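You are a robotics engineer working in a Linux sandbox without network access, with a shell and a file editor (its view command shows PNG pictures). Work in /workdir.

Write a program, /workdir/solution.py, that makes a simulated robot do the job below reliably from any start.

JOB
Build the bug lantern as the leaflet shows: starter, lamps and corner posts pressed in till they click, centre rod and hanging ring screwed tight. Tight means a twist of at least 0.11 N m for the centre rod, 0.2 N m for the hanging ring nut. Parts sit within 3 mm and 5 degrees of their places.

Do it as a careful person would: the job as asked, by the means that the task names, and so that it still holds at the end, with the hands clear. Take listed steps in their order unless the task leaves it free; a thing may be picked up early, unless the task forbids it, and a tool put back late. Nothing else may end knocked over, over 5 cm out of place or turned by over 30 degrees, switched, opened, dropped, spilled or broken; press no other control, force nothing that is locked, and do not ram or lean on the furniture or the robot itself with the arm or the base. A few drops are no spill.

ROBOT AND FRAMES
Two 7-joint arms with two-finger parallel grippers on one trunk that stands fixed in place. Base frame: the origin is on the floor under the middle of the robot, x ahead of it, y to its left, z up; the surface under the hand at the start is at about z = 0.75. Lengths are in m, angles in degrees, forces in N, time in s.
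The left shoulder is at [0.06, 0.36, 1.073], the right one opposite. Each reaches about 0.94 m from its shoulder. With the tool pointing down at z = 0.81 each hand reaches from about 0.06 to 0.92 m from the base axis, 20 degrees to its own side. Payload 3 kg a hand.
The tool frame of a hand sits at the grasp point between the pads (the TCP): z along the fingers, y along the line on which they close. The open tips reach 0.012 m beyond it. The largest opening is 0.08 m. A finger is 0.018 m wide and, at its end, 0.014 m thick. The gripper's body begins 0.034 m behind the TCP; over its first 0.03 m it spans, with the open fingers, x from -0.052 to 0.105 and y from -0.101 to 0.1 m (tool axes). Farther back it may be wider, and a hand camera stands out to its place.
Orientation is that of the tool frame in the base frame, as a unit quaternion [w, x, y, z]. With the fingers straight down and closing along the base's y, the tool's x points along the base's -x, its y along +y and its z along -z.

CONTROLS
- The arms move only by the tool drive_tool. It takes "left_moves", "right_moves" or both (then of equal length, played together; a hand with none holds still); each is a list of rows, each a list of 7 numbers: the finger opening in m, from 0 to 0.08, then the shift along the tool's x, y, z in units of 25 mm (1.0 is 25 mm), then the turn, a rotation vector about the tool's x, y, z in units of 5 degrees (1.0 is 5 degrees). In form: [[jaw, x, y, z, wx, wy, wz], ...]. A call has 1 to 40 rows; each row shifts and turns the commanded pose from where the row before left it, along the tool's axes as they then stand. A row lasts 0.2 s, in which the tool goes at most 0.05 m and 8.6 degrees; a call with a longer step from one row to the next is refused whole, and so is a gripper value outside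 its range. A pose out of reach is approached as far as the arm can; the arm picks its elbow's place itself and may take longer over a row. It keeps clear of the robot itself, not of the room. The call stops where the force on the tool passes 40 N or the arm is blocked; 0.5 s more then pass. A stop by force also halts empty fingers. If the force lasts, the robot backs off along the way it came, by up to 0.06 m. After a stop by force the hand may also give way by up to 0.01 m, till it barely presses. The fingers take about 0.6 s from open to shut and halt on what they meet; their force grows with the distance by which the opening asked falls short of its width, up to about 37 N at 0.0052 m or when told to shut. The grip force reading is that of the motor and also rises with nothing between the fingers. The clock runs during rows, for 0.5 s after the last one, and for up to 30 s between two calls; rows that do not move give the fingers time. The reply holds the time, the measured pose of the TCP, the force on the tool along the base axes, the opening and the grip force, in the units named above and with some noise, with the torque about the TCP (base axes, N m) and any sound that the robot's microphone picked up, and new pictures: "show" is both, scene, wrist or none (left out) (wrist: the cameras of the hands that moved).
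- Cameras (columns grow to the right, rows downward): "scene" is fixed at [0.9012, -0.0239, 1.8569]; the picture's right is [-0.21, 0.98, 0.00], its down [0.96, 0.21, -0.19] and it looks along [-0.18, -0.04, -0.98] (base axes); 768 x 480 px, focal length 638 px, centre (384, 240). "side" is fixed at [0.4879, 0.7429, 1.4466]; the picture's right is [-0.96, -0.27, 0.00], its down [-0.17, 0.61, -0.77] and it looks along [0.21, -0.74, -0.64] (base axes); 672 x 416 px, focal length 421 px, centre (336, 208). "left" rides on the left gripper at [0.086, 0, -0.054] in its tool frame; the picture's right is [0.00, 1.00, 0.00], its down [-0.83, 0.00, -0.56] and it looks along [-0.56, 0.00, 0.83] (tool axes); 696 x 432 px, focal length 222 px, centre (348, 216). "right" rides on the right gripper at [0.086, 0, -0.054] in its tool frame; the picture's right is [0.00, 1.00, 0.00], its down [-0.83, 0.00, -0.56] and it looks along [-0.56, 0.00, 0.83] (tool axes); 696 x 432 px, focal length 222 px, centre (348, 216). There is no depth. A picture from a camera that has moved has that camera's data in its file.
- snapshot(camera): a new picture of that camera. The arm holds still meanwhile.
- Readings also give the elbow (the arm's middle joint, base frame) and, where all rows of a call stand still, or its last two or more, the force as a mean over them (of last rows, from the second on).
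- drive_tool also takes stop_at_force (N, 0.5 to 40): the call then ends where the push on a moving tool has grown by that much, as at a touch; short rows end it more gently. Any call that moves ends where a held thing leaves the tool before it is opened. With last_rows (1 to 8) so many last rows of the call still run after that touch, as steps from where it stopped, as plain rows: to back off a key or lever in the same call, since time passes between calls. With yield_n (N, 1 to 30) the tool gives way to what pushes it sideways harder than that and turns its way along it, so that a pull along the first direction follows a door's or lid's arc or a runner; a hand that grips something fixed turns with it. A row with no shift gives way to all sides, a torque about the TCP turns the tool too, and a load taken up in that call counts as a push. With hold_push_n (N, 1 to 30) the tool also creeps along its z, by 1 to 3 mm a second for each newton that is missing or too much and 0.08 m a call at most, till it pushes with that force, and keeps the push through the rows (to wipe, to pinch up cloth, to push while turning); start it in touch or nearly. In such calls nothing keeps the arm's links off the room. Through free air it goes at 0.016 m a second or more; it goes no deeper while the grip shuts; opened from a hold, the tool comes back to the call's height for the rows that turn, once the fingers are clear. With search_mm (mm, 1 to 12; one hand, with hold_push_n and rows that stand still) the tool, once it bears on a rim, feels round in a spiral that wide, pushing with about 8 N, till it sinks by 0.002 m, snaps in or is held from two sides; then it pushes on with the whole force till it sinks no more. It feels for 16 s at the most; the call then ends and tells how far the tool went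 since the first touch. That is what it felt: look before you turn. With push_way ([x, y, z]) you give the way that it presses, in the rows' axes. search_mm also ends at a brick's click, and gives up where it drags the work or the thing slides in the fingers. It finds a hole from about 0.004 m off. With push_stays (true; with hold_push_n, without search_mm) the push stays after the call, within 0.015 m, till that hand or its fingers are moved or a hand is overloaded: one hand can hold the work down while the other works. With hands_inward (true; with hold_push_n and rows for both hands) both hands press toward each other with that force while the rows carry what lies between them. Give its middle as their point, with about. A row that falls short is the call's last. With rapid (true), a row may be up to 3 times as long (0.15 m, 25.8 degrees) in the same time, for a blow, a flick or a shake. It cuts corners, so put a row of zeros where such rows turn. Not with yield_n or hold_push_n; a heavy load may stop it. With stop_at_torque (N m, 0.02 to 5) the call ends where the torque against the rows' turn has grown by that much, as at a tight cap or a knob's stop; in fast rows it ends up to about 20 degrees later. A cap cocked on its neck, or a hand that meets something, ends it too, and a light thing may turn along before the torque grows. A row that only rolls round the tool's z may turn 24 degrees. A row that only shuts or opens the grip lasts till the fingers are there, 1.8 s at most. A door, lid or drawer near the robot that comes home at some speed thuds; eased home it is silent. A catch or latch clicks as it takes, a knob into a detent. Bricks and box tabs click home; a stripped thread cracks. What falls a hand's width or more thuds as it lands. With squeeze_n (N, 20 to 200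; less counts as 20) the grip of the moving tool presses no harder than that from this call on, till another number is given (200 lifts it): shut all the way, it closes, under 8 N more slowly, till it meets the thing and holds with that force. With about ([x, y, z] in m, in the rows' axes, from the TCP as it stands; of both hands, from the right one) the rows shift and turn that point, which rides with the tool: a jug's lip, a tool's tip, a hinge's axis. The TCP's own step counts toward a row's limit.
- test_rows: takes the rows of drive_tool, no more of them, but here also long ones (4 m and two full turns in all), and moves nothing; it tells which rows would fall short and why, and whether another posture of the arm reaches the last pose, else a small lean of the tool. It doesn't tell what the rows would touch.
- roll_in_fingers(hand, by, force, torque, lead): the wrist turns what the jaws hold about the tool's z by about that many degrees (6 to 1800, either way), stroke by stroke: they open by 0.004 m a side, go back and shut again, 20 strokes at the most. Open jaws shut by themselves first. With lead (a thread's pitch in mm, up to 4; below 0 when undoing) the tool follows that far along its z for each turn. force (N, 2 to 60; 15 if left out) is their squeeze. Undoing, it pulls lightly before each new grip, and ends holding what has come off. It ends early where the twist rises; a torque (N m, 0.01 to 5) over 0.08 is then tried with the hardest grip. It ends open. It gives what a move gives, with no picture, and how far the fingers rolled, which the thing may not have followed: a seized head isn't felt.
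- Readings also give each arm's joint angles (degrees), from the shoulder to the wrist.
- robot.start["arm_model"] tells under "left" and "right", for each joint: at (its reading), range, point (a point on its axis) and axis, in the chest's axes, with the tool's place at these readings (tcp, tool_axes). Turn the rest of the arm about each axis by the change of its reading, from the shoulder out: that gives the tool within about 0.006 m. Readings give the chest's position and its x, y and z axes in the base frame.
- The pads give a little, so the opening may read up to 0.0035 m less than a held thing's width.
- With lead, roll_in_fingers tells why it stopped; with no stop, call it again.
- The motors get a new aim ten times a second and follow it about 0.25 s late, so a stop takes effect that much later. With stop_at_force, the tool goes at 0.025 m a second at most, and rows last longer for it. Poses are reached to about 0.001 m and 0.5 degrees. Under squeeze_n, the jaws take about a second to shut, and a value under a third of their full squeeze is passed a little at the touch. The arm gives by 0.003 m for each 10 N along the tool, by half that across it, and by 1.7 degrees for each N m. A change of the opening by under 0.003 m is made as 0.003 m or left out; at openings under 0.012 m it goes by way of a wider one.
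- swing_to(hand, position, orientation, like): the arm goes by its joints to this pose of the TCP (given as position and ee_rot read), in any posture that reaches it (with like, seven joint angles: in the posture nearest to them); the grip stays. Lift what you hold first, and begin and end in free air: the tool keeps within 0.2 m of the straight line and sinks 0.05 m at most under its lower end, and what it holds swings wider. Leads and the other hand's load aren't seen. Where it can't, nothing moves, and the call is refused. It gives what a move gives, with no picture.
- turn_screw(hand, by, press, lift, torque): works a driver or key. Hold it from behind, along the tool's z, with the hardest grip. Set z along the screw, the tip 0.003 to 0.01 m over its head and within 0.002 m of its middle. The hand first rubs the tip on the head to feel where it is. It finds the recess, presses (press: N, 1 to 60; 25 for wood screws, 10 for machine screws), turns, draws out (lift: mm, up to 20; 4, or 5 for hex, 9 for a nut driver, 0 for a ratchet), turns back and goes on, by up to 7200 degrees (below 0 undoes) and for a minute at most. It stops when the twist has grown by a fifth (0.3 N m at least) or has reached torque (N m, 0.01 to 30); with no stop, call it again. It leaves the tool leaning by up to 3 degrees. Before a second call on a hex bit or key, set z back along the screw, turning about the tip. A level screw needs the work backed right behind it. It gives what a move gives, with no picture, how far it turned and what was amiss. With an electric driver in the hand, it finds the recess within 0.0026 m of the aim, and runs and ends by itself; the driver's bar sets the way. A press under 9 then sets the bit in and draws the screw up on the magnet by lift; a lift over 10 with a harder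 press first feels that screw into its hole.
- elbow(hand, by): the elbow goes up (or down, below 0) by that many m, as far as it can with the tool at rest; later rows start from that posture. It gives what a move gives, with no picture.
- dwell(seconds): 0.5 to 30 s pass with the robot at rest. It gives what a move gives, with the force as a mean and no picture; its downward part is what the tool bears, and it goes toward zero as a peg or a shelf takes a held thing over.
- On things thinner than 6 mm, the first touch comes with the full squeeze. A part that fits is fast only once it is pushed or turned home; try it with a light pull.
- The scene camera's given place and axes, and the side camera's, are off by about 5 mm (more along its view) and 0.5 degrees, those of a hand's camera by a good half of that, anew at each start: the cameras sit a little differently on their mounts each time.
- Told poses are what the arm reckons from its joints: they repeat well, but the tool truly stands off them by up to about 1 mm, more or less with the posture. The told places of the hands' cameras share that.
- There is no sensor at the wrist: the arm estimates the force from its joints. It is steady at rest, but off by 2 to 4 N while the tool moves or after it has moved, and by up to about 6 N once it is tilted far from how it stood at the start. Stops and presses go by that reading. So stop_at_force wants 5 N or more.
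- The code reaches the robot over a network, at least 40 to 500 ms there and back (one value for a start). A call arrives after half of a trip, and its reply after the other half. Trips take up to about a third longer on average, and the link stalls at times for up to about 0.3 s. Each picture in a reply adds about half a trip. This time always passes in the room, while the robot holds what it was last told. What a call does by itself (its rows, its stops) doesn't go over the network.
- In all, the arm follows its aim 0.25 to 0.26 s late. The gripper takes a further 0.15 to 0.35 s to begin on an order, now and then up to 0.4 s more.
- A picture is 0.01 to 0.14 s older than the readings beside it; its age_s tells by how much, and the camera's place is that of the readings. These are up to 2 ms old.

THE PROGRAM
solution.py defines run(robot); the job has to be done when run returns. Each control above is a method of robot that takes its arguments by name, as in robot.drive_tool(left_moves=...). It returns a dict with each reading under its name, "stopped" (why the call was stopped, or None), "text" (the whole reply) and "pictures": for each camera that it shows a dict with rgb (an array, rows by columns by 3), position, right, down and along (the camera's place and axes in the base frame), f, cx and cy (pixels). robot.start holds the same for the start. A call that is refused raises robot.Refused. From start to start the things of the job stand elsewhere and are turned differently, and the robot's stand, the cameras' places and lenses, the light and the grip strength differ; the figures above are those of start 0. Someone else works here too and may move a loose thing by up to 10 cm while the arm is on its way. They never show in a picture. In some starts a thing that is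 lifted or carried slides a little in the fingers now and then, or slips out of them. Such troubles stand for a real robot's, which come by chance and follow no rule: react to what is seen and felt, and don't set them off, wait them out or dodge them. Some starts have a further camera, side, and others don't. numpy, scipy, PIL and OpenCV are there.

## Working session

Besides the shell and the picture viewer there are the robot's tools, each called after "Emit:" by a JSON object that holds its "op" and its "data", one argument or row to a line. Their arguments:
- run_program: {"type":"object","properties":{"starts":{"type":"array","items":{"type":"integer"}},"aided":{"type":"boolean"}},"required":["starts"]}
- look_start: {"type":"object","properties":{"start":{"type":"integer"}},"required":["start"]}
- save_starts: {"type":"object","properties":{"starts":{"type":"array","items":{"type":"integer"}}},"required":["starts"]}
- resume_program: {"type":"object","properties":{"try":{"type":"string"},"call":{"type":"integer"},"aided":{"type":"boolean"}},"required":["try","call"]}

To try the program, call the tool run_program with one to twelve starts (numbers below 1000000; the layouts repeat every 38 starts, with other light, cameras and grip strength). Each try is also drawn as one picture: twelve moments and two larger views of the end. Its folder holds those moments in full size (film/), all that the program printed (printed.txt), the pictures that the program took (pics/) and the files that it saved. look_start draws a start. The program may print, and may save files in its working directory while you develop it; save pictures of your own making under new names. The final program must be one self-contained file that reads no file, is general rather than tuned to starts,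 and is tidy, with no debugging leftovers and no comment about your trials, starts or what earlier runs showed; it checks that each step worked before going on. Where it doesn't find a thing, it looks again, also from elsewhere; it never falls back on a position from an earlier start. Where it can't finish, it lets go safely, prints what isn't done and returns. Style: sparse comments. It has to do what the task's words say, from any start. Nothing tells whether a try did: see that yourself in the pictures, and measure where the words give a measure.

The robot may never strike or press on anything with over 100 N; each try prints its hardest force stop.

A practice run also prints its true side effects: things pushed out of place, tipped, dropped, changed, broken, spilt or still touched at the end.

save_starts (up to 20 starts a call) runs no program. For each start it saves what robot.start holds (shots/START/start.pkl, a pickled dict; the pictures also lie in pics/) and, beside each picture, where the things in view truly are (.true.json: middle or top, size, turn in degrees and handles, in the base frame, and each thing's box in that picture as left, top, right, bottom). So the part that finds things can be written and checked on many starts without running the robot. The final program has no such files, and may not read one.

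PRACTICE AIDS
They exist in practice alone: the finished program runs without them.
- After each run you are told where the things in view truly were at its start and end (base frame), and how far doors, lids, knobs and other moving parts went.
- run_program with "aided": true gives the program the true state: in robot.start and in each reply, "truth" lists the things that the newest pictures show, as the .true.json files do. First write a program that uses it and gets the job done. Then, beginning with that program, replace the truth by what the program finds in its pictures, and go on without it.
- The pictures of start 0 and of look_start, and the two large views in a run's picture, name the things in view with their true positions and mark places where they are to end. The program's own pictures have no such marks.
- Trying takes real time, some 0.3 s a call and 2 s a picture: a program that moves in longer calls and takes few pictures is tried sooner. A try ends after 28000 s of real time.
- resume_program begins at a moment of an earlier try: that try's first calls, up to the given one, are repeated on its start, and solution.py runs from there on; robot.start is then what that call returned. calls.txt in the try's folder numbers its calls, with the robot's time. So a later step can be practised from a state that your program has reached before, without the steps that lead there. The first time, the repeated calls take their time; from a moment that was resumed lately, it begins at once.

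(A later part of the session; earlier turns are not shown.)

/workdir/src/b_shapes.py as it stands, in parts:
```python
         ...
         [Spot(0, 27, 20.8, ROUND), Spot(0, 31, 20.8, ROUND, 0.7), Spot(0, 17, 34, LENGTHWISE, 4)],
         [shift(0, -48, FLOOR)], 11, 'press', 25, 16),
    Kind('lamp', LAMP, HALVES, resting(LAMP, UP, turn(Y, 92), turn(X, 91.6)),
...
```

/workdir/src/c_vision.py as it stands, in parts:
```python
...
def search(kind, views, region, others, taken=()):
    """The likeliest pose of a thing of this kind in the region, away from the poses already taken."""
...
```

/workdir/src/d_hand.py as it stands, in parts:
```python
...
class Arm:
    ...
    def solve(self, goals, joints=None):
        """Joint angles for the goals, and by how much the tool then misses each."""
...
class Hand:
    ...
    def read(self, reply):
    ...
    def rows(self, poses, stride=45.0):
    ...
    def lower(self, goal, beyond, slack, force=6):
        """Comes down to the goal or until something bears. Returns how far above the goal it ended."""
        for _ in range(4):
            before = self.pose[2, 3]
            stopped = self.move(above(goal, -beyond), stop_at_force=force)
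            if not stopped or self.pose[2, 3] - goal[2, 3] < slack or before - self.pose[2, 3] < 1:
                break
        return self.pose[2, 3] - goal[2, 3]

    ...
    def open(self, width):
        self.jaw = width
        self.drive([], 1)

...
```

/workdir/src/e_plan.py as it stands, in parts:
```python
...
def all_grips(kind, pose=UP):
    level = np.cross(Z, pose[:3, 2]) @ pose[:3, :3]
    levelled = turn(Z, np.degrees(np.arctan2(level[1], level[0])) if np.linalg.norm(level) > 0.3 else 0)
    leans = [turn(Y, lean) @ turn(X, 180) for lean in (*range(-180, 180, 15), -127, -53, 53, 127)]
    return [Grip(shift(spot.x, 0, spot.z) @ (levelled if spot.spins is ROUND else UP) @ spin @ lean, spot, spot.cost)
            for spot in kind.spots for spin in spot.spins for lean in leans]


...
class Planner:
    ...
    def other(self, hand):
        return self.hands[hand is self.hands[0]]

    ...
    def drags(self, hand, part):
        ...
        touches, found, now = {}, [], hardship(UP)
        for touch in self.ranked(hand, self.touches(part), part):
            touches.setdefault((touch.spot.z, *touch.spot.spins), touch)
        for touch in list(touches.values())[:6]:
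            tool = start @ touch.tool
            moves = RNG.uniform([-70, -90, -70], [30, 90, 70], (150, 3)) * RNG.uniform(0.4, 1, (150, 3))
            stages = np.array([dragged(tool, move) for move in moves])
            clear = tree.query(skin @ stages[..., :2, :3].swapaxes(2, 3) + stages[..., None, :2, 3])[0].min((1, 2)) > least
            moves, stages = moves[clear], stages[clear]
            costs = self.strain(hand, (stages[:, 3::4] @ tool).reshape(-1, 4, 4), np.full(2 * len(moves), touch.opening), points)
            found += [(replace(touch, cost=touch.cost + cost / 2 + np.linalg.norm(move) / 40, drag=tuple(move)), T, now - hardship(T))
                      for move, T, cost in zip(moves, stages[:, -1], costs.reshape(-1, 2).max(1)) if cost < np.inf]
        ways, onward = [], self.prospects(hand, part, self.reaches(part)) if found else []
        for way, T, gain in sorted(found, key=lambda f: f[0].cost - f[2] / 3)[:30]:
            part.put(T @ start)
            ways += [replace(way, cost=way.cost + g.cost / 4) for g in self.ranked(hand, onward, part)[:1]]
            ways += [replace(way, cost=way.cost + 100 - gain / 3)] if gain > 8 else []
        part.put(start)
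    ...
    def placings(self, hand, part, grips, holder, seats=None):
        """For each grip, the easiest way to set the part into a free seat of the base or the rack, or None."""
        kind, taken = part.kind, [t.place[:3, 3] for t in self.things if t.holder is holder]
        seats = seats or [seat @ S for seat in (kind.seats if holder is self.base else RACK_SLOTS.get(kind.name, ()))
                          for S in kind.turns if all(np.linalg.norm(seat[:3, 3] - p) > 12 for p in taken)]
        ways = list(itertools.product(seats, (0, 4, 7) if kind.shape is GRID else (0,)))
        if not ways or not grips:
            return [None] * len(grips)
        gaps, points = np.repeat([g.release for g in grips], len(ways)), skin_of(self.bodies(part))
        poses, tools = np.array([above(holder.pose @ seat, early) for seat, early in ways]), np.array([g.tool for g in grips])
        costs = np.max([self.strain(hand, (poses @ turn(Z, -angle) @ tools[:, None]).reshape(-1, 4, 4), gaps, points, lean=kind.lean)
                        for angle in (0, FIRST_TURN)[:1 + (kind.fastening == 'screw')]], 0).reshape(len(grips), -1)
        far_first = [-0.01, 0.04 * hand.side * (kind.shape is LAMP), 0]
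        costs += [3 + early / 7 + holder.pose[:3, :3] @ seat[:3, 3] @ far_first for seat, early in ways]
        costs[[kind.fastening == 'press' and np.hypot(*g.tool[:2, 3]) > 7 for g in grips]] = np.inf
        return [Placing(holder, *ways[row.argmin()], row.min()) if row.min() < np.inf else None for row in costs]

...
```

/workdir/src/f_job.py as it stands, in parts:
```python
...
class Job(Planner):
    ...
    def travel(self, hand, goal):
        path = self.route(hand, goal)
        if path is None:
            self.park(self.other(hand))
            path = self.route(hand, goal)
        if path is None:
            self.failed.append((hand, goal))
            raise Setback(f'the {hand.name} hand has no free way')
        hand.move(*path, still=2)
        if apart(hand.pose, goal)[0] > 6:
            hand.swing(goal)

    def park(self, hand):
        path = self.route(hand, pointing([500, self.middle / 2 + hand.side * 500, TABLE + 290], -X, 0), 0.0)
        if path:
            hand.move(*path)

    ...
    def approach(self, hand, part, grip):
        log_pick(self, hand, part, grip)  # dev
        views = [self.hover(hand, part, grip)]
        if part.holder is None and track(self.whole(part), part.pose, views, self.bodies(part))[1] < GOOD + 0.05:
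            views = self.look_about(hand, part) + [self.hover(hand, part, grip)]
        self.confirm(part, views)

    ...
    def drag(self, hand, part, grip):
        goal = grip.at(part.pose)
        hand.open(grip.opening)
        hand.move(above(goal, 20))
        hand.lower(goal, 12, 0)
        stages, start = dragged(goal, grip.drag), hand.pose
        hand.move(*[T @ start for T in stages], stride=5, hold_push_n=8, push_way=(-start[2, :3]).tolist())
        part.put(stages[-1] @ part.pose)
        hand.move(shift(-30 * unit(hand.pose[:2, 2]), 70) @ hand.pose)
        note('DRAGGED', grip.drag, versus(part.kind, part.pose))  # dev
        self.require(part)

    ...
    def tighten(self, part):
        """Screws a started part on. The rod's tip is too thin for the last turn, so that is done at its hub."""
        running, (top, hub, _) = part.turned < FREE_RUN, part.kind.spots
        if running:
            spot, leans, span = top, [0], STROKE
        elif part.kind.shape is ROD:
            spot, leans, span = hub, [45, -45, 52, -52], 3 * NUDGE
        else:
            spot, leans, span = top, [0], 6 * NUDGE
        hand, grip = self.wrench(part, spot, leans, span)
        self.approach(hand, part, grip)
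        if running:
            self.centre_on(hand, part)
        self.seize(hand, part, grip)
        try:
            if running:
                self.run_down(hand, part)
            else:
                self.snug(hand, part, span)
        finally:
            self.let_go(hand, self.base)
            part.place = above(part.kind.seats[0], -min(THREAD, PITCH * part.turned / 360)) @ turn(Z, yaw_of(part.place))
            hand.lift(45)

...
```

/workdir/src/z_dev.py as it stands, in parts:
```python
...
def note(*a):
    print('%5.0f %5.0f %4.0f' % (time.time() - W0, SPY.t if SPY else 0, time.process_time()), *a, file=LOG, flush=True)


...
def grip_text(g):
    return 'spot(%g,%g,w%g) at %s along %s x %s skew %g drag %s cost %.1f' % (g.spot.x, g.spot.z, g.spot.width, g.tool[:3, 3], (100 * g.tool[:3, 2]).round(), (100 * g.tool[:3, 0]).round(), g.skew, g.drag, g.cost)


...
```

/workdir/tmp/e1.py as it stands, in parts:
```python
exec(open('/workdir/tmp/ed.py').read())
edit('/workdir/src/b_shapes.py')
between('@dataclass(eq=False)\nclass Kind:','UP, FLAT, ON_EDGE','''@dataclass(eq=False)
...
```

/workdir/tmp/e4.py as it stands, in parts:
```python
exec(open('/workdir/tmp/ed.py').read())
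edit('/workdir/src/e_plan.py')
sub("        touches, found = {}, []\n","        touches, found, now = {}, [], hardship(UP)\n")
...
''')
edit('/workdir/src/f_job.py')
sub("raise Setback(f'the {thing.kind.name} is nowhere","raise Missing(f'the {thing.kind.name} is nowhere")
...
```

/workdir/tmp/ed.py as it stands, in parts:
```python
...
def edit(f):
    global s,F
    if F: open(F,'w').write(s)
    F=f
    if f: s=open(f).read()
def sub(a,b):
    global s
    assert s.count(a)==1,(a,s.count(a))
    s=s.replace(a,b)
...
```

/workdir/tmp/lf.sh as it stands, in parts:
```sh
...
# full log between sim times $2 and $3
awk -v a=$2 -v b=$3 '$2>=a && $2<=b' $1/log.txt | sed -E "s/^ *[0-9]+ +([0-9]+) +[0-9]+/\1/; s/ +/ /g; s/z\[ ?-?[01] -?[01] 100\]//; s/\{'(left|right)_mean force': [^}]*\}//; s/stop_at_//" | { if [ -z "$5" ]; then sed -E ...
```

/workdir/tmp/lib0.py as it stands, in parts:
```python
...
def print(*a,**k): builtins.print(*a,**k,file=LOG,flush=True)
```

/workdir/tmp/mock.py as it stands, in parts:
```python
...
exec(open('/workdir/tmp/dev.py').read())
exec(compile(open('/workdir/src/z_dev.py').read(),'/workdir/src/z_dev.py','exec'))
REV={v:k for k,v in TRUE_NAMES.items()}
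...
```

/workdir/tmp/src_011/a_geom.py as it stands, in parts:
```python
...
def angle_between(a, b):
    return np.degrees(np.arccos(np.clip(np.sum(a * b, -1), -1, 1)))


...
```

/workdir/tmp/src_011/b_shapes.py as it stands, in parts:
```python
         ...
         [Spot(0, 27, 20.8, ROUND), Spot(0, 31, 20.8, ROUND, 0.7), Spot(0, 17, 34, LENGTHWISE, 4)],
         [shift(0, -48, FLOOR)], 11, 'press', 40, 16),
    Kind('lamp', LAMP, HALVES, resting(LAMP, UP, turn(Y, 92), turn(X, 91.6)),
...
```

```bash
cd /workdir; grep -H 'PLACE starter.*lean 30' runs/01[01]*/log.txt | cut -c1-60; for f in $(grep -l 'PLACE starter.*lean 30' runs/01[01]*/log.txt); do echo $f; awk '/PLACE starter/{p=1} p&&/line up/{q=1} q{print} /DONE starter/{if(p)exit}' $f | grep -v 'view\|refit\|sight\|watcher' | sed -E "s/^ *[0-9]+ +([0-9]+) +[0-9]+/\1/; s/ +/ /g; s/ q \[[^]]*\]//; s/\{'(left|right)_mean force': [^}]*\}//; s/stop_at_//; s/stopped in row.*force on the tool/STOP/" | cut -c1-150 | head -40; done
```

```text
runs/010_start326/log.txt: 1999   632  148 PLACE starter rig
runs/011_start59/log.txt: 1333   477   94 PLACE starter righ
runs/010_start326/log.txt
638 line up [ 0.3 -0.2 -31.9] 0.6
642 #241 r drive 3 [750.5 -5.4 828.3] F [-2.4, 0.4, 2.2] T [0.06, -0.26, -0.13] gap 19.4/42 
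644 #242 r drive 1 {'force': 6} [750.8 -6.7 816.9] F [-1.7, 1.1, 3.0] T [0.0, -0.33, 0.0] gap 19.4/42 STOP changed by as much as was asked; the comman
646 #243 r drive 1 {'force': 6} [750.9 -6.6 810.6] F [-4.2, 1.6, 2.8] T [0.14, -0.43, 0.05] gap 19.4/41 STOP changed by as much as was asked; the comm
646 lowered 1.9
648 #244 r drive 2 [750.9 -6.6 810.6] F [-4.3, 2.6, 7.3] T [0.11, -0.37, 0.0] gap 19.4/42 
650 #245 r drive 2 [750.9 -6.6 810.6] F [-6.5, 1.8, 12.5] T [0.04, -0.25, 0.03] gap 19.4/42 
651 #246 r drive 2 [750.9 -6.6 810.6] F [-8.5, 1.1, 18.2] T [-0.02, -0.14, -0.01] gap 19.4/42 
653 #247 r drive 2 [751. -6.6 810.5] F [-10.6, 0.4, 23.5] T [-0.1, -0.03, -0.01] gap 19.5/42 
654 #248 r drive 2 [751. -6.6 810.5] F [-13.0, -0.5, 28.4] T [-0.15, 0.08, -0.01] gap 19.5/42 
656 #249 r drive 2 [751. -6.6 810.5] F [-15.1, -1.3, 33.0] T [-0.22, 0.18, -0.02] gap 19.5/42 
657 #250 r drive 2 [751.1 -6.6 810.5] F [-16.9, -2.0, 38.0] T [-0.28, 0.28, -0.03] gap 19.5/42 
658 #251 r drive 1 [750.8 -6.7 810.6] F [-3.1, 3.4, 4.1] T [0.2, -0.38, 0.05] gap 19.4/41 
658 NO CLICK
661 #252 r drive 1 [750.9 -6.8 810.6] F [-2.7, -0.6, 2.7] T [0.12, -0.43, 0.09] gap 26.4/0 
662 #253 r drive 3 [751. -8.4 855.4] F [-0.1, 0.0, 2.1] T [0.07, 0.07, 0.08] gap 26.4/0 
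662 DONE starter q 0.80 [-0. -0.1 0.9 -0.2 0.4 0.1] ERR [ 0.3 -1.8 -2.5] tilt 0.0/0 yaw -29.9/59.0
runs/011_start59/log.txt
489 line up [ 2.2 -1.6 -32.8] 2.3
493 #195 r drive 3 [712.8 44.8 829. ] F [-1.6, 2.0, 1.5] T [-0.31, -0.21, -0.15] gap 19.5/35 
493 line up [ 0.2 0.2 -19.2] 0.7
497 #198 r drive 3 [712.9 44.6 828.8] F [-1.4, 2.0, 1.6] T [-0.3, -0.25, -0.14] gap 19.5/34 
497 OFFSET [ 2.9 -1.7]
499 #199 r drive 3 [716. 42.8 829.2] F [-2.3, 2.3, 0.9] T [-0.17, -0.08, -0.01] gap 19.5/35 
501 #200 r drive 1 {'force': 6} [716.3 42.8 819.8] F [-1.7, 2.7, 2.4] T [-0.26, -0.18, 0.09] gap 19.5/34 STOP changed by as much as was asked; the com
502 #201 r drive 1 {'force': 6} [716.4 43. 819.8] F [-2.0, 2.4, 2.5] T [-0.25, -0.17, 0.11] gap 19.5/35 STOP changed by as much as was asked; the comm
502 lowered 10.0
509 #202 r drive 6 {'hold_push_n': 9, 'search_mm': 5, 'push_way': [0.4927911582482619, 0.003188362576669268, 0.8701417750553159]} [712.9 45.3 811.3] F
511 #203 r drive 1 {'force': 6} [712.8 45.3 811.3] F [-1.2, 0.8, 3.1] T [-0.14, -0.15, 0.06] gap 19.5/35 STOP changed by as much as was asked; the com
511 felt 1.5 [-3.2 2.9]
512 #204 r drive 1 {'force': 40} [712.9 45.3 811.3] F [-3.5, -0.5, 8.4] T [-0.19, -0.03, 0.07] gap 19.5/35 
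513 #205 r drive 1 {'force': 40} [712.9 45.3 811.3] F [-5.2, 0.7, 13.3] T [-0.22, 0.05, 0.07] gap 19.5/35 
515 #206 r drive 1 {'force': 40} [712.9 45.3 811.2] F [-7.6, -0.6, 18.9] T [-0.27, 0.17, 0.05] gap 19.5/35 
516 #207 r drive 1 {'force': 40} [712.9 45.3 811.3] F [-6.6, -0.2, 23.3] T [-0.3, 0.22, 0.06] gap 19.5/35 
517 #208 r drive 1 {'force': 40} [712.9 45.3 811.3] F [-5.8, 0.0, 27.8] T [-0.34, 0.28, 0.1] gap 19.5/35 
518 #209 r drive 1 {'force': 40} [712.9 45.3 811.3] F [-4.1, 2.5, 31.8] T [-0.34, 0.3, 0.08] gap 19.5/35 
520 #210 r drive 1 {'force': 40} [712.9 45.3 811.3] F [-6.4, 1.5, 37.5] T [-0.41, 0.41, 0.09] gap 19.5/35 
521 #211 r drive 1 {'force': 40} [713.5 45.3 811.1] F [-4.4, -0.4, 4.8] T [-0.05, -0.16, 0.02] gap 19.5/35 STOP passed its limit at 46 N (the readings
521 pressed 0
523 #212 r drive 2 [713.5 45.3 811.1] F [-4.9, -0.8, 5.1] T [-0.07, -0.18, -0.03] gap 19.5/35 
524 #213 r drive 3 [713.4 45.5 814.4] F [-2.5, 0.9, 0.1] T [-0.07, -0.24, -0.13] gap 19.5/35 
524 tug 3.3
526 #214 r drive 3 [713.4 45.5 811.3] F [-2.3, 0.5, 2.7] T [-0.14, -0.05, 0.05] gap 19.5/35 
528 #215 r drive 3 [713.5 45.6 828.1] F [-1.7, 1.5, 0.5] T [-0.09, -0.16, 0.01] gap 19.5/35 
528 line up [ -0.2 -1.4 -18.3] 1.3
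533 #218 r drive 3 [713.5 44.3 828.8] F [-2.1, 1.4, 0.1] T [-0.29, -0.07, -0.06] gap 19.5/35 
535 #219 r drive 1 {'force': 6} [713. 44.3 817.8] F [-1.7, 1.0, 2.0] T [-0.1, -0.3, 0.11] gap 19.5/35 STOP changed by as much as was asked; the comman
536 #220 r drive 1 {'force': 6} [713.3 44.3 817.9] F [-1.9, 0.9, 2.2] T [-0.2, -0.25, 0.12] gap 19.5/35 STOP changed by as much as was asked; the comm
536 lowered 8.4
540 #221 r drive 6 {'hold_push_n': 9, 'search_mm': 5, 'push_way': [0.5216212023400242, 0.0019356743583198999, 0.8531749963718616]} [712.9 44.6 811.4] 
542 #222 r drive 1 {'force': 6} [713. 44.6 811.4] F [-1.9, 1.5, 2.0] T [-0.14, -0.27, -0.01] gap 19.5/35 STOP changed by as much as was asked; the com
542 felt 1.9 [-0.9 1.4]
543 #223 r drive 1 {'force': 40} [713. 44.6 811.4] F [-4.3, 0.3, 7.6] T [-0.19, -0.15, 0.02] gap 19.5/35 {'stops so far': '1, the hardest at 46 N'}
544 #224 r drive 1 {'force': 40} [713. 44.6 811.4] F [-6.9, -1.0, 13.0] T [-0.25, -0.04, 0.01] gap 19.5/35 {'stops so far': '1, the hardest at 46 N'}
546 #225 r drive 1 {'force': 40} [713. 44.6 811.4] F [-5.9, -0.5, 17.5] T [-0.29, 0.01, 0.03] gap 19.5/35 {'stops so far': '1, the hardest at 46 N'}
547 #226 r drive 1 {'force': 40} [713. 44.6 811.4] F [-4.2, 2.1, 21.8] T [-0.3, 0.05, 0.04] gap 19.5/35 {'stops so far': '1, the hardest at 46 N'}
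548 #227 r drive 1 {'force': 40} [713. 44.6 811.4] F [-6.6, 1.1, 27.2] T [-0.36, 0.15, 0.03] gap 19.5/35 {'stops so far': '1, the hardest at 46 N'}
550 #228 r drive 1 {'force': 40} [713. 44.6 811.4] F [-8.9, -0.2, 32.4] T [-0.4, 0.29, 0.01] gap 19.5/35 {'stops so far': '1, the hardest at 46 N'}
```

```bash
cd /workdir; f=runs/011_start59/log.txt; awk '$2>=550 && $2<=640' $f | grep -v 'view\|refit\|sight\|watcher' | sed -E "s/^ *[0-9]+ +([0-9]+) +[0-9]+/\1/; s/ +/ /g; s/ q \[[^]]*\]//; s/\{'(left|right)_mean force': [^}]*\}//; s/stop_at_//; s/stopped in row.*force on the tool/STOP/; s/\{'stops so.*//; s/changed by as much.*//" | cut -c1-150 | grep -v 'drive [0-9][0-9]' | head -60; cat tmp/t53.py; cd tmp; python3 t53.py
```

```text
550 #228 r drive 1 {'force': 40} [713. 44.6 811.4] F [-8.9, -0.2, 32.4] T [-0.4, 0.29, 0.01] gap 19.5/35 
551 #229 r drive 1 {'force': 40} [713. 44.6 811.4] F [-7.3, 0.6, 35.3] T [-0.44, 0.29, 0.05] gap 19.5/35 
552 #230 r drive 1 {'force': 40} [713. 44.6 811.4] F [-5.2, 1.6, 37.8] T [-0.43, 0.3, 0.06] gap 19.5/35 
554 #231 r drive 1 {'force': 40} [713.6 44.5 811.3] F [-4.6, 0.0, 5.0] T [-0.18, -0.15, 0.11] gap 19.5/35 STOP passed its limit at 46 N (the readings 
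554 pressed 0
555 #232 r drive 2 [713.6 44.5 811.3] F [-3.9, 0.4, 4.6] T [-0.19, -0.16, 0.09] gap 19.5/35 
557 #233 r drive 3 [713.6 44.4 814.3] F [-1.3, 1.4, 0.3] T [-0.14, -0.07, -0.07] gap 19.5/35 
557 tug 3.0
558 #234 r drive 3 [713.6 44.5 811.5] F [-1.6, 1.1, 2.6] T [-0.3, -0.01, 0.08] gap 19.5/35 
560 #235 r drive 3 [714. 44.3 827.7] F [-0.6, 0.7, 1.4] T [-0.25, 0.06, 0.11] gap 19.5/35 
560 line up [ -0.6 -0.5 -18.1] 0.5
565 #238 r drive 3 [713. 44.5 828.8] F [-0.3, 0.5, 1.0] T [-0.16, -0.1, 0.0] gap 19.5/35 
567 #239 r drive 1 {'force': 6} [713.7 43.8 817.9] F [-0.8, 1.1, 1.4] T [-0.16, -0.13, 0.04] gap 19.5/36 STOP 
568 #240 r drive 1 {'force': 6} [713.7 43.7 817.9] F [-0.8, 1.5, 1.5] T [-0.21, -0.2, -0.07] gap 19.5/35 STOP 
568 lowered 8.4
572 #241 r drive 6 {'hold_push_n': 9, 'search_mm': 5, 'push_way': [0.5219139437101254, -0.0011756214498931383, 0.8529973348581756]} [713.2 44.4 811.2]
573 #242 r drive 1 {'force': 6} [713.2 44.4 811.2] F [-1.2, 1.1, 2.0] T [-0.16, -0.25, 0.18] gap 19.5/35 STOP 
573 felt 1.7 [-0.8 1.3]
574 #243 r drive 1 {'force': 40} [713.3 44.4 811.2] F [-3.2, 0.0, 7.8] T [-0.22, -0.13, 0.16] gap 19.5/35 
576 #244 r drive 1 {'force': 40} [713.2 44.4 811.2] F [-2.6, 0.1, 12.3] T [-0.26, -0.1, 0.21] gap 19.5/35 
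577 #245 r drive 1 {'force': 40} [713.3 44.4 811.2] F [-4.5, -0.5, 17.8] T [-0.32, 0.0, 0.2] gap 19.5/35 
578 #246 r drive 1 {'force': 40} [713.3 44.4 811.2] F [-3.8, -0.2, 22.3] T [-0.36, 0.06, 0.23] gap 19.5/35 
579 #247 r drive 1 {'force': 40} [713.3 44.4 811.2] F [-5.8, -1.1, 27.7] T [-0.41, 0.17, 0.22] gap 19.5/35 
581 #248 r drive 1 {'force': 40} [713.3 44.4 811.2] F [-4.4, 1.0, 31.9] T [-0.4, 0.22, 0.21] gap 19.5/35 
582 #249 r drive 1 {'force': 40} [713.3 44.4 811.2] F [-4.2, -0.4, 36.4] T [-0.46, 0.27, 0.21] gap 19.5/35 
583 #250 r drive 1 {'force': 40} [713.3 44.4 811.2] F [-4.8, -0.9, 38.4] T [-0.48, 0.31, 0.23] gap 19.5/35 
584 #251 r drive 1 {'force': 40} [714. 44.3 811.4] F [-2.8, 1.0, 4.2] T [-0.3, -0.14, 0.19] gap 19.5/35 STOP passed its limit at 43 N (the readings ar
584 pressed 0
586 #252 r drive 2 [714. 44.3 811.4] F [-2.7, 0.8, 4.6] T [-0.32, -0.15, 0.2] gap 19.5/35 
588 #253 r drive 3 [713.9 44.4 814.5] F [-1.6, 0.7, -0.7] T [-0.21, -0.13, 0.06] gap 19.5/35 
588 tug 3.1
589 #254 r drive 3 [713.7 44.1 811.3] F [-1.5, 0.4, 2.2] T [-0.23, -0.04, 0.18] gap 19.5/35 
591 #255 r drive 3 [713.6 44.4 827.7] F [-1.4, 0.0, 0.6] T [-0.08, -0.09, -0.05] gap 19.5/35 
591 SETBACK: the starter does not go in
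592 #256 l drive 2 [745.3 264.2 948.4] F [-0.3, 0.8, 1.8] T [0.23, -0.17, 0.18] gap 79.9/0 
594 #257 r drive 2 [713.6 44.4 827.7] F [-1.4, 0.0, 0.6] T [-0.08, -0.09, -0.05] gap 19.5/35 
596 #258 r drive 3 [714.3 44.7 857.6] F [-0.8, 0.3, 0.4] T [-0.01, -0.03, 0.19] gap 19.5/35 
596 LAY starter [ 623.8 -350.5 754. ] z[ 0 0 100] yaw -87.4
634 #262 r drive 1 [ 623. -349.4 795.4] F [-2.3, 0.3, 2.0] T [0.0, -0.22, -0.05] gap 19.5/35 
635 #263 r drive 1 {'force': 6} [ 624. -350.3 783.9] F [-2.3, 0.8, 2.7] T [-0.17, -0.29, -0.06] gap 19.5/35 
637 #264 r drive 1 [ 623.9 -350.3 783.9] F [-2.6, 0.7, 1.9] T [-0.18, -0.29, -0.07] gap 26.4/0 
639 #265 r drive 1 [ 623.9 -350.3 783.9] F [-2.5, 0.7, 1.8] T [-0.18, -0.28, -0.06] gap 32.3/0 
640 #266 r drive 4 [ 623.4 -349.9 843.2] F [-2.4, 1.2, 0.9] T [-0.09, -0.18, -0.12] gap 32.3/0 
640 PICK starter right spot(0,31,w20.8) at [ 0. 0. 31.] along [ 22. 13. -97.] x [84. 48. 26.] skew 0 drag None cost 8.5 lean 15 [ 15. 31. -13. 127. -2
import re,glob
for d in sorted(glob.glob('/workdir/runs/01[01]_start*')):
    out=[];name=None;prev=None
    for l in open(d+'/log.txt'):
        m=re.search(r'PLACE (\w+ ?\w*) (left|right).*lean (\d+)',l)
        if m: name=m[1].split()[-1][:4]+m[3]
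        m=re.search(r' F \[(.*?)\]',l)
        if m:
            F=[float(x) for x in m[1].split(',')]
            if "'snap'" in l: out.append('%s:%.0f'%(name,prev[2]))
            prev=F
        if 'pressed 0' in l: out.append(name+':NO')
    print(d[14:],' '.join(out))
010_start304 
010_start305 star15:27 lamp46:13 lamp0:18 post0:10 post0:15 post0:14 post0:12
010_start307 
010_start308 
010_start309 star15:15 lamp30:15 post0:15 post0:22 post0:17 post0:12
010_start311 
010_start317 
010_start318 
010_start326 lamp0:24 lamp60:21 post0:25 post15:21 post0:20 post15:19
010_start332 star15:27 lamp0:15 lamp45:-0 post0:16 post0:26 post15:13 post0:26
010_start333 
010_start340 
011_start40 star15:-1 lamp0:17 post0:25 post0:10 post0:18 post0:13
011_start42 star15:10 lamp0:23 lamp30:20 post0:26 post15:18 post0:16 post15:26
011_start45 star15:11 lamp0:9 lamp30:20 post0:11 post0:21 post0:19 post0:24
011_start51 star15:17 lamp0:20 lamp30:10 post0:26 post15:9 post15:10 post15:11
011_start53 star15:21 lamp0:8 post0:10 post0:23 post2:18 post1:18
011_start59 star30:NO star30:NO star30:NO star15:12 lamp0:11 lamp15:15 post0:20 post0:9 post0:13 post0:12
011_start66 star15:12 lamp0:19 post0:25 post0:25 post15:13 post0:25
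011_start67 star15:22 lamp0:8 lamp0:13 post0:16 post0:20 post0:21 post15:24
011_start68 star15:23 lamp0:0 lamp30:22 post0:20 post0:7 post0:-3 post0:22
011_start71 star15:21 lamp0:14 lamp30:16 post0:19 post0:14 post0:14 post0:22
011_start76 star15:16 lamp0:15 lamp30:16 post0:14 post0:14 post0:16 post0:22
011_start77 star15:16 lamp0:11 lamp30:0 post0:17 post0:25 post0:12 post0:18
```

```bash
cd /workdir; python3 - <<'EOF'
import re,glob
for d in sorted(glob.glob('/workdir/runs/011_start*'))+['/workdir/runs/010_start326']:
    on=False;rows=[];g=''
    for l in open(d+'/log.txt'):
        if 'PICK starter' in l: g=re.sub(' +',' ',l[l.index('spot'):l.index('skew')])
        if 'PLACE starter' in l: on=True;rows=[]
        if not on: continue
        m=re.search(r'\} (\[.*?\]) q .* F \[(.*?)\] T \[(.*?)\]',l) or re.search(r'drive \d+  (\[.*?\]) q .* F \[(.*?)\] T \[(.*?)\]',l)
        if m: rows.append((re.sub(' +',' ',m[1]),eval(m[2]),eval(m[3])))
        if 'lowered' in l or 'felt' in l: low=l.split()[4];k=len(rows)-1
        if 'pressed' in l or 'NO CLICK' in l:
            R=rows[k:];j=max(range(len(R)),key=lambda i:R[i][1][2])
            print(d[18:],g,'low',low,l.split()[-1],R[0][0],R[-1][0],'dF',[round(a-b) for a,b in zip(R[j][1],R[0][1])],'dT',[round(a-b,2) for a,b in zip(R[j][2],R[0][2])])
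        if 'DONE starter' in l or 'SETBACK' in l: on=False
EOF
```

```text
start40 spot(0,31,w20.8) at [-0. 0. 31.] along [ 13. -22. -97.] x [ 48. -84. 26.]  low 2.2 1 [603.1 51.8 809.2] [603.1 51.8 809.2] dF [0, 0, 0] dT [0.0, 0.0, 0.0]
start42 spot(0,31,w20.8) at [ 0. -0. 31.] along [ 22. -13. -97.] x [ 84. -48. 26.]  low 1.3 1 [659.6 -0.9 812. ] [659.6 -0.9 811. ] dF [-2, -4, 15] dT [-0.02, 0.22, 0.08]
start45 spot(0,31,w20.8) at [ 0. -0. 31.] along [ -0. -26. -97.] x [ -0. -97. 26.]  low 1.7 1 [603.6 57.6 811.1] [604. 57.1 809.7] dF [-5, -7, 16] dT [-0.03, 0.07, 0.09]
start51 spot(0,31,w20.8) at [ 0. 0. 31.] along [ -0. -26. -97.] x [ -0. -97. 26.]  low 0.9 1 [658.8 -3. 811.4] [658.6 -2.7 810.3] dF [-3, -4, 20] dT [0.08, 0.28, -0.03]
start53 spot(0,31,w20.8) at [-0. -0. 31.] along [-13. 22. -97.] x [-48. 84. 26.]  low 1.3 1 [605.5 113. 811.2] [605.4 113. 809.8] dF [-3, -3, 23] dT [-0.14, 0.14, 0.05]
start59 spot(0,31,w20.8) at [ 0. 0. 31.] along [-43. 25. -87.] x [ 75. -43. -50.]  low 1.5 0 [712.8 45.3 811.3] [713.5 45.3 811.1] dF [-5, 1, 34] dT [-0.27, 0.56, 0.03]
start59 spot(0,31,w20.8) at [ 0. 0. 31.] along [-43. 25. -87.] x [ 75. -43. -50.]  low 1.9 0 [713. 44.6 811.4] [713.6 44.5 811.3] dF [-3, 0, 36] dT [-0.29, 0.57, 0.07]
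start59 spot(0,31,w20.8) at [ 0. 0. 31.] along [-43. 25. -87.] x [ 75. -43. -50.]  low 1.7 0 [713.2 44.4 811.2] [714. 44.3 811.4] dF [-4, -2, 36] dT [-0.32, 0.56, 0.05]
start59 spot(0,31,w20.8) at [ 0. 0. 31.] along [ 22. 13. -97.] x [84. 48. 26.]  low 1.1 1 [712.9 44.5 811.9] [712.6 44.1 810.5] dF [-6, -2, 14] dT [-0.07, 0.25, -0.05]
start66 spot(0,31,w20.8) at [-0. 0. 31.] along [ 26. -0. -97.] x [97. 0. 26.]  low 1.4 1 [711.6 38.7 810.7] [711.2 38.6 809.8] dF [-7, -3, 13] dT [0.07, 0.09, -0.08]
start67 spot(0,31,w20.8) at [ 0. -0. 31.] along [ 13. -22. -97.] x [ 48. -84. 26.]  low 1.4 1 [655.7 140. 811.6] [656. 139.4 810. ] dF [-2, -4, 26] dT [-0.06, 0.21, 0.01]
start68 spot(0,31,w20.8) at [ 0. 0. 31.] along [-26. 0. -97.] x [-97. 0. 26.]  low 1.6 1 [609.1 103.3 812.1] [609.5 102.9 810.6] dF [-3, -4, 24] dT [-0.08, 0.18, -0.06]
start71 spot(0,31,w20.8) at [ 0. 0. 31.] along [-13. -22. -97.] x [-48. -84. 26.]  low 1.5 1 [611.9 55.2 811. ] [611.7 54.8 809.7] dF [-4, -3, 24] dT [-0.19, 0.04, 0.03]
start76 spot(0,31,w20.8) at [ 0. -0. 31.] along [ 13. -22. -97.] x [ 48. -84. 26.]  low 1.4 1 [616.6 7.7 811.5] [617.2 8. 810.3] dF [-1, -2, 18] dT [-0.02, 0.15, -0.01]
start77 spot(0,31,w20.8) at [ 0. 0. 31.] along [-22. -13. -97.] x [-84. -48. 26.]  low 1.3 1 [607.8 111.8 810.1] [607.9 111.3 808.7] dF [-5, -5, 19] dT [-0.06, 0.1, 0.01]
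start326 spot(0,31,w20.8) at [ 0. -0. 31.] along [-43. 25. -87.] x [-75. 43. 50.]  low 1.9 CLICK [750.9 -6.6 810.6] [750.8 -6.7 810.6] dF [-13, -4, 35] dT [-0.42, 0.71, -0.08]
```

```bash
cd /workdir/tmp; cat > e5.py <<'EOF'
exec(open('/workdir/tmp/ed.py').read())
edit('/workdir/src/b_shapes.py')
sub("11, 'press', 25, 16),","11, 'press', 40, 16),")
edit('/workdir/src/e_plan.py')
sub("(*range(-180, 180, 15), -127, -53, 53, 127)","(*range(-180, 180, 15), -127, -53, -10, 10, 53, 127)")
sub('''        costs[[kind.fastening == 'press' and np.hypot(*g.tool[:2, 3]) > 7 for g in grips]] = np.inf
''','''        if kind.fastening == 'press':
            costs += np.maximum(0, angle_between(abs(tools[:, :3, 2]), Z) - 20)[:, None] / 2
            costs[np.linalg.norm(tools[:, :2, 3], axis=1) > 7] = np.inf
''')
edit(None)
EOF
python3 e5.py; export OMP_NUM_THREADS=1; (ONLY='rod starter' python3 mock.py 21 22 28 31 37 14 > o1.txt 2>&1 &  python3 mock.py 2 28 > o2.txt 2>&1; wait); cat o1.txt o2.txt; for n in 21 22 31 37 14; do grep -h 'P[A-Z]* starter' mock/$n.txt | sed -E 's/ +/ /g' | cut -c1-170; done
```

```text
21 lays 0 skews [] drags 0     9   330   10 FINISHED ['lamp', 'lamp', 'wire grid', 'wire grid', 'corner post', 'corner post', 'corner post', 'corner post', 'guard panel', 'guard
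22 lays 0 skews [] drags 0     9   337   19 FINISHED ['lamp', 'lamp', 'wire grid', 'wire grid', 'corner post', 'corner post', 'corner post', 'corner post', 'guard panel', 'guard
28 lays 0 skews [] drags 0     9   337   27 FINISHED ['lamp', 'lamp', 'wire grid', 'wire grid', 'corner post', 'corner post', 'corner post', 'corner post', 'guard panel', 'guard
31 lays 0 skews [] drags 0     9   329   36 FINISHED ['lamp', 'lamp', 'wire grid', 'wire grid', 'corner post', 'corner post', 'corner post', 'corner post', 'guard panel', 'guard
37 lays 0 skews [] drags 0     9   337   45 FINISHED ['lamp', 'lamp', 'wire grid', 'wire grid', 'corner post', 'corner post', 'corner post', 'corner post', 'guard panel', 'guard
14 lays 0 skews [] drags 0     9   339   54 FINISHED ['lamp', 'lamp', 'wire grid', 'wire grid', 'corner post', 'corner post', 'corner post', 'corner post', 'guard panel', 'guard
         7   284   52 WARN hands meet right 29 -2.0
2 lays 4 skews [] drags 1   134  1041  134 FINISHED []
28 lays 4 skews [] drags 1   121  1071  255 FINISHED []
        41   414  175 WARN short right 42 [10.] [ -28.   99.   73.   52.  -66.   29. -209.]
        41   430  175 WARN swing
 8 285 9 PICK starter right spot(0,31,w20.8) at [ 0. 0. 31.] along [ -9. -15. -98.] x [-49. -85. 17.] skew 0 drag None cost 6.7 lean 10 [ 7. 32. -5. 120. -10. 34. -49.]
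 8 297 9 PLACE starter right [ 0. -48. 30.] early 0 cost 4.7 lean 10 room 4.4 [28. 65. 3. 54. 6. 67. 57.]
 8 293 17 PICK starter right spot(0,31,w20.8) at [ 0. 0. 31.] along [ -9. -15. -98.] x [-49. -85. 17.] skew 0 drag None cost 8.2 lean 10 [ 1. 38. -5. 109. -10. 38. -55.]
 8 305 18 PLACE starter right [ 0. -48. 30.] early 0 cost 6.2 lean 10 room 4.4 [24. 70. 3. 43. 5. 72. 53.]
 8 284 35 PICK starter right spot(0,31,w20.8) at [ 0. 0. 31.] along [ -9. -15. -98.] x [-49. -85. 17.] skew 0 drag None cost 6.4 lean 10 [ 7. 32. -5. 120. -10. 34. -49.]
 8 297 35 PLACE starter right [ 0. -48. 30.] early 0 cost 4.3 lean 10 room 4.4 [29. 63. 3. 57. 6. 65. 58.]
 8 292 44 PICK starter right spot(0,31,w20.8) at [ 0. 0. 31.] along [ -9. -15. -98.] x [-49. -85. 17.] skew 0 drag None cost 6.4 lean 10 [ 7. 32. -5. 120. -10. 34. -49.]
 8 304 44 PLACE starter right [ 0. -48. 30.] early 0 cost 4.3 lean 10 room 4.4 [29. 63. 3. 57. 6. 65. 58.]
 8 290 53 PICK starter right spot(0,31,w20.8) at [ 0. 0. 31.] along [ -0. -17. -98.] x [ -0. -98. 17.] skew 0 drag None cost 8.9 lean 10 [ 14. 32. -7. 122. -13. 29. -70.]
 8 302 53 PLACE starter right [ 0. -48. 30.] early 0 cost 6.9 lean 10 room 4.2 [ 45. 67. -4. 50. -7. 65. -74.]
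```

```bash
cd /workdir/tmp; F() { awk -v a=$2 -v b=$3 '$2>=a && $2<=b' mock/$1.txt | sed -E "s/^ *[0-9]+ +([0-9]+) +[0-9]+/\1/; s/ +/ /g; s/ F \[.*gap/ gap/; s/stop_at_//" | cut -c1-210; }; grep -l 'hands meet' mock/{2,14,21,22,28,31,37}.txt; F 14 262 300 | grep -v 'view\|refit'; echo; F 28 385 432 | grep -v 'view\|refit'
```

```text
mock/14.txt
262 #129 r drive 1 [655. 100. 914.5] q [ 19 51 29 71 -25 65 -161] gap 5.0/0 
263 #130 r drive 5 [655. 100. 914.5] q [ 29 47 13 71 -11 62 -67] gap 5.0/0 
265 #131 r drive 1 [655. 100. 914.5] q [ 29 47 13 71 -11 62 -67] gap 11.0/0 
266 #132 r drive 4 [655. 100. 959.5] q [ 29 45 13 69 -10 67 -68] gap 11.0/0 
266 PICK centre rod right spot(0,102,w18.4) at [ 0. 0. 102.] along [ 35. -61. -71.] x [ 35. -61. 71.] skew 0 drag None cost 5.9 lean 45 [ 64. 46. -33. 105. -22. -8. -128.]
272 #133 r drive 22 [655. 100. 937.1] q [ 36 35 -3 99 -75 9 -94] gap 80.0/0 
272 showing centre rod 1.00 ERR [-0. -0. 0.1] tilt 0.0/0.0 yaw 80.0/80.0
272 #135 test 
274 #136 r drive 1 [655. 100. 937.1] q [ 36 35 -3 99 -75 9 -94] gap 30.4/0 
275 #137 r drive 1 [655. 100. 927.] q [ 37 36 -4 98 -77 8 -92] gap 30.4/0 
277 #138 r drive 1 {'force': 8} [655. 100. 882.1] q [ 40 42 -8 95 -85 6 -81] gap 30.4/0 
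279 #139 r drive 1 [655. 100. 882.1] q [ 40 42 -8 95 -85 6 -81] gap 18.4/0 
280 #140 r drive 1 [655. 100. 882.1] q [ 40 42 -8 95 -85 6 -81] gap 18.4/0 
281 #141 r drive 5 [655. 100. 882.1] q [ 44 41 -6 95 -73 24 -76] gap 18.4/0 
283 #142 r drive 1 [655. 100. 882.1] q [ 44 41 -6 95 -73 24 -76] gap 24.4/0 
283 TWIST 2160.0 0.0 [('base', np.float64(-180.0), 772), (' rod', np.float64(60.0), 860), ('ring', np.float64(151.3), 778)]
284 #143 r drive 1 [655. 100. 882.1] q [ 44 41 -6 95 -73 24 -76] gap 18.4/0 
284 WARN hands meet right 29 -2.0
286 #144 r drive 5 [655. 100. 882.1] q [ 47 44 -5 89 -60 43 -71] gap 18.4/0 
288 #145 r drive 1 [655. 100. 882.1] q [ 47 44 -5 89 -60 43 -71] gap 24.4/0 
288 TWIST 2180.0 0.35 [('base', np.float64(-180.0), 772), (' rod', np.float64(40.0), 860), ('ring', np.float64(151.3), 778)]
288 #146 r drive 1 [655. 100. 882.1] q [ 47 44 -5 89 -60 43 -71] gap 24.4/0 
290 #147 r drive 4 [655. 100. 927.1] q [ 46 39 -4 90 -58 45 -75] gap 24.4/0 
290 PICK starter right spot(0,31,w20.8) at [ 0. 0. 31.] along [ -0. -17. -98.] x [ -0. -98. 17.] skew 0 drag None cost 8.9 lean 10 [ 14. 32. -7. 122. -13. 29. -70.]
295 #148 r drive 21 [ 620. -305. 840.] q [ 16 24 -9 123 -11 34 -73] gap 80.0/0 
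295 #150 test 
297 #151 r drive 1 [ 620. -305. 840.] q [ 16 24 -9 123 -11 34 -73] gap 32.8/0 
298 #152 r drive 1 [ 620. -305. 830.] q [ 16 26 -9 123 -11 33 -73] gap 32.8/0 

386 #199 r drive 21 [738. -6. 904.] q [ 14 53 23 65 -20 65 36] gap 27.0/0 
388 #200 l drive 9 [683.9 223.1 950. ] q [ 6 22 1 110 40 49 -105] gap 80.0/0 
388 watcher [ 0. 0. 0. 0. -0. -0.] 1.0
388 sight0 0.80 [ 0. 0. -0. 0. 0. -0.] ERR [0. 0. 0.] tilt 0.0/0.0 yaw -180.0/-180.0
388 sight1 0.80 [ 0. 0. -0. 0. 0. -0.] ERR [0. 0. 0.] tilt 0.0/0.0 yaw -180.0/-180.0
388 line up [ 0. 0. -33.] 0.0
390 #203 r drive 3 [738. -6. 892.] q [ 14 54 22 66 -20 64 36] gap 27.0/0 
392 #204 r drive 1 {'force': 6} [738. -6. 871.] q [ 14 55 22 66 -20 62 36] gap 27.0/0 stopped: force 
392 lowered -0.0
393 #205 r drive 1 {'force': 40} [738. -6. 871.] q [ 14 55 22 66 -20 62 36] gap 27.0/0 
393 #206 r drive 1 {'force': 40} [738. -6. 871.] q [ 14 55 22 66 -20 62 36] gap 27.0/0 
394 #207 r drive 1 {'force': 40} [738. -6. 871.] q [ 14 55 22 66 -20 62 36] gap 27.0/0 {'heard': 'snap'}
395 #208 r drive 1 [738. -6. 871.] q [ 14 55 22 66 -20 62 36] gap 27.0/0 
395 pressed 1
397 #209 r drive 1 [738. -6. 871.] q [ 14 55 22 66 -20 62 36] gap 33.0/0 
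398 #210 r drive 4 [738. -6. 916.] q [ 13 52 23 65 -19 66 36] gap 33.0/0 
398 showing lamp 1.00 ERR [0. 0. 0.] tilt 0.0/0.0 yaw -180.0/-180.0
398 DONE lamp
398 PICK lamp right spot(0,78,w8) at [-23.5 0.9 77.2] along [ 71. -71. 2.] x [-71. -71. -2.] skew 0 drag (np.float64(-4.119743110983345), np.float64(3.3281821415108714), np.float64(50.156473419390856)) cost 71.
408 #213 r drive 39 [ 925.4 -264.5 835.6] q [ -9 71 23 58 -72 17 -123] gap 80.0/0 
410 #215 r drive 1 [ 925.4 -264.5 835.6] q [ -9 71 23 58 -72 17 -123] gap 20.0/0 
411 #216 r drive 1 [ 925.4 -264.5 800.6] q [ -8 76 22 53 -73 16 -123] gap 20.0/0 
413 #217 r drive 1 {'force': 6} [ 925.5 -264.5 782. ] q [ -7 79 21 50 -72 15 -124] gap 20.0/0 stopped: force 
414 #218 r drive 1 {'force': 6} [ 925.5 -264.5 782. ] q [ -7 79 21 50 -72 15 -124] gap 20.0/0 stopped: force 
414 WARN short right 42 [10.] [ -28. 99. 73. 52. -66. 29. -209.]
416 #219 r drive 8 {'hold_push_n': 8, 'push_way': [-0.7071077132360677, -8.473100213415852e-06, 0.7071058490850335]} [ 903. -255.7 789.6] q [ -32 99 75 58 -70 31 -209] gap 20.0/0 
417 #220 r drive 2 [ 895.2 -282.6 853.1] q [ -40 99 84 66 -76 40 -209] gap 20.0/0 
417 DRAGGED (np.float64(-4.119743110983345), np.float64(3.3281821415108714), np.float64(50.156473419390856)) ERR [-0. 0. 0.] tilt 92.0/92.0 yaw -42.8/-42.9
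426 #221 r drive 40 [ 790.6 -334.6 897.6] q [-37 70 69 72 -62 81 -19] gap 80.0/0 
430 #222 r drive 13 [ 792.1 -386. 987. ] q [-43 61 70 72 -55 82 20] gap 80.0/0 
430 WARN swing
430 #223 r swing 0 [ 784.6 -379.4 990. ] q [-2 36 0 78 0 66 -2] gap 80.0/0 
431 #224 r drive 2 [ 784.6 -379.4 990. ] q [-2 36 0 78 0 66 -2] gap 80.0/0 
```

```bash
cd /workdir/tmp; cat > e6.py <<'EOF'
exec(open('/workdir/tmp/ed.py').read())
edit('/workdir/src/e_plan.py')
sub('''            moves, stages = moves[clear], stages[clear]
''','''            clear &= hand.arm.solve(stages[:, -1] @ tool, hand.arm.solve(tool[None])[0])[1] < 1
            moves, stages = moves[clear], stages[clear]
''')
edit('/workdir/src/f_job.py')
sub('''        self.approach(hand, part, grip)
        if running:
''','''        self.park(self.other(hand))
        self.approach(hand, part, grip)
        if running:
''')
edit('/workdir/src/z_dev.py')
sub("g.skew, g.drag, g.cost)","g.skew, g.drag and np.round(g.drag), g.cost)")
edit('/workdir/src/f_job.py')
sub("note('DRAGGED', grip.drag,","note('DRAGGED', np.round(grip.drag),")
edit(None)
EOF
python3 e6.py; export OMP_NUM_THREADS=1; (python3 mock.py 28 22 14 > o1.txt 2>&1 &  python3 mock.py 6 7 21 > o2.txt 2>&1; wait); cat o1.txt o2.txt; grep -h 'hub\|spot(0,102' ../runs/011*/log.txt | sed -E 's/ +/ /g; s/spot.*cost//' | cut -c1-120
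```

```text
28 lays 4 skews ['18'] drags 1   126  1064  125 FINISHED []
22 lays 3 skews ['-18'] drags 0    94  1012  218 FINISHED []
14 lays 2 skews ['-18', '-18'] drags 0    70   960  288 FINISHED []
6 lays 2 skews [] drags 1    87   990   88 FINISHED []
7 lays 3 skews ['18'] drags 1   114  1015  201 FINISHED []
21 lays 4 skews ['-18'] drags 1   133  1069  334 FINISHED []
 1017 303 87 PICK centre rod right  8.6 lean 45 [ 70. 44. -41. 107. -48. 5. -88.]
 1018 339 84 PICK centre rod right  8.7 lean 45 [ 63. 46. -41. 105. -39. 0. -99.]
 985 302 81 PICK centre rod right  8.6 lean 45 [ 69. 44. -39. 105. -48. 7. -86.]
 1231 370 122 PICK centre rod right  8.7 lean 45 [ 63. 46. -41. 105. -39. -0. -99.]
 1107 330 118 PICK centre rod right  8.9 lean 45 [13. 45. 26. 93. 46. 28. 81.]
 1153 398 90 PICK centre rod right  8.6 lean 45 [ 68. 45. -40. 105. -46. 5. -90.]
 1007 312 93 PICK centre rod right  8.7 lean 45 [ 62. 47. -41. 105. -36. -3. -105.]
 1555 545 115 PICK centre rod left  8.4 lean 45 [ 45. 45. -16. 86. -35. 68. -56.]
 1063 337 92 PICK centre rod right  8.9 lean 45 [13. 45. 26. 93. 46. 29. 81.]
 1084 330 102 PICK centre rod right  8.6 lean 45 [ 69. 44. -41. 106. -46. 5. -89.]
 1370 450 107 PICK centre rod right  8.3 lean 45 [11. 52. 14. 73. 31. 77. 56.]
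 987 312 90 PICK centre rod right  9.0 lean 45 [12. 45. 26. 94. 46. 28. 80.]
```

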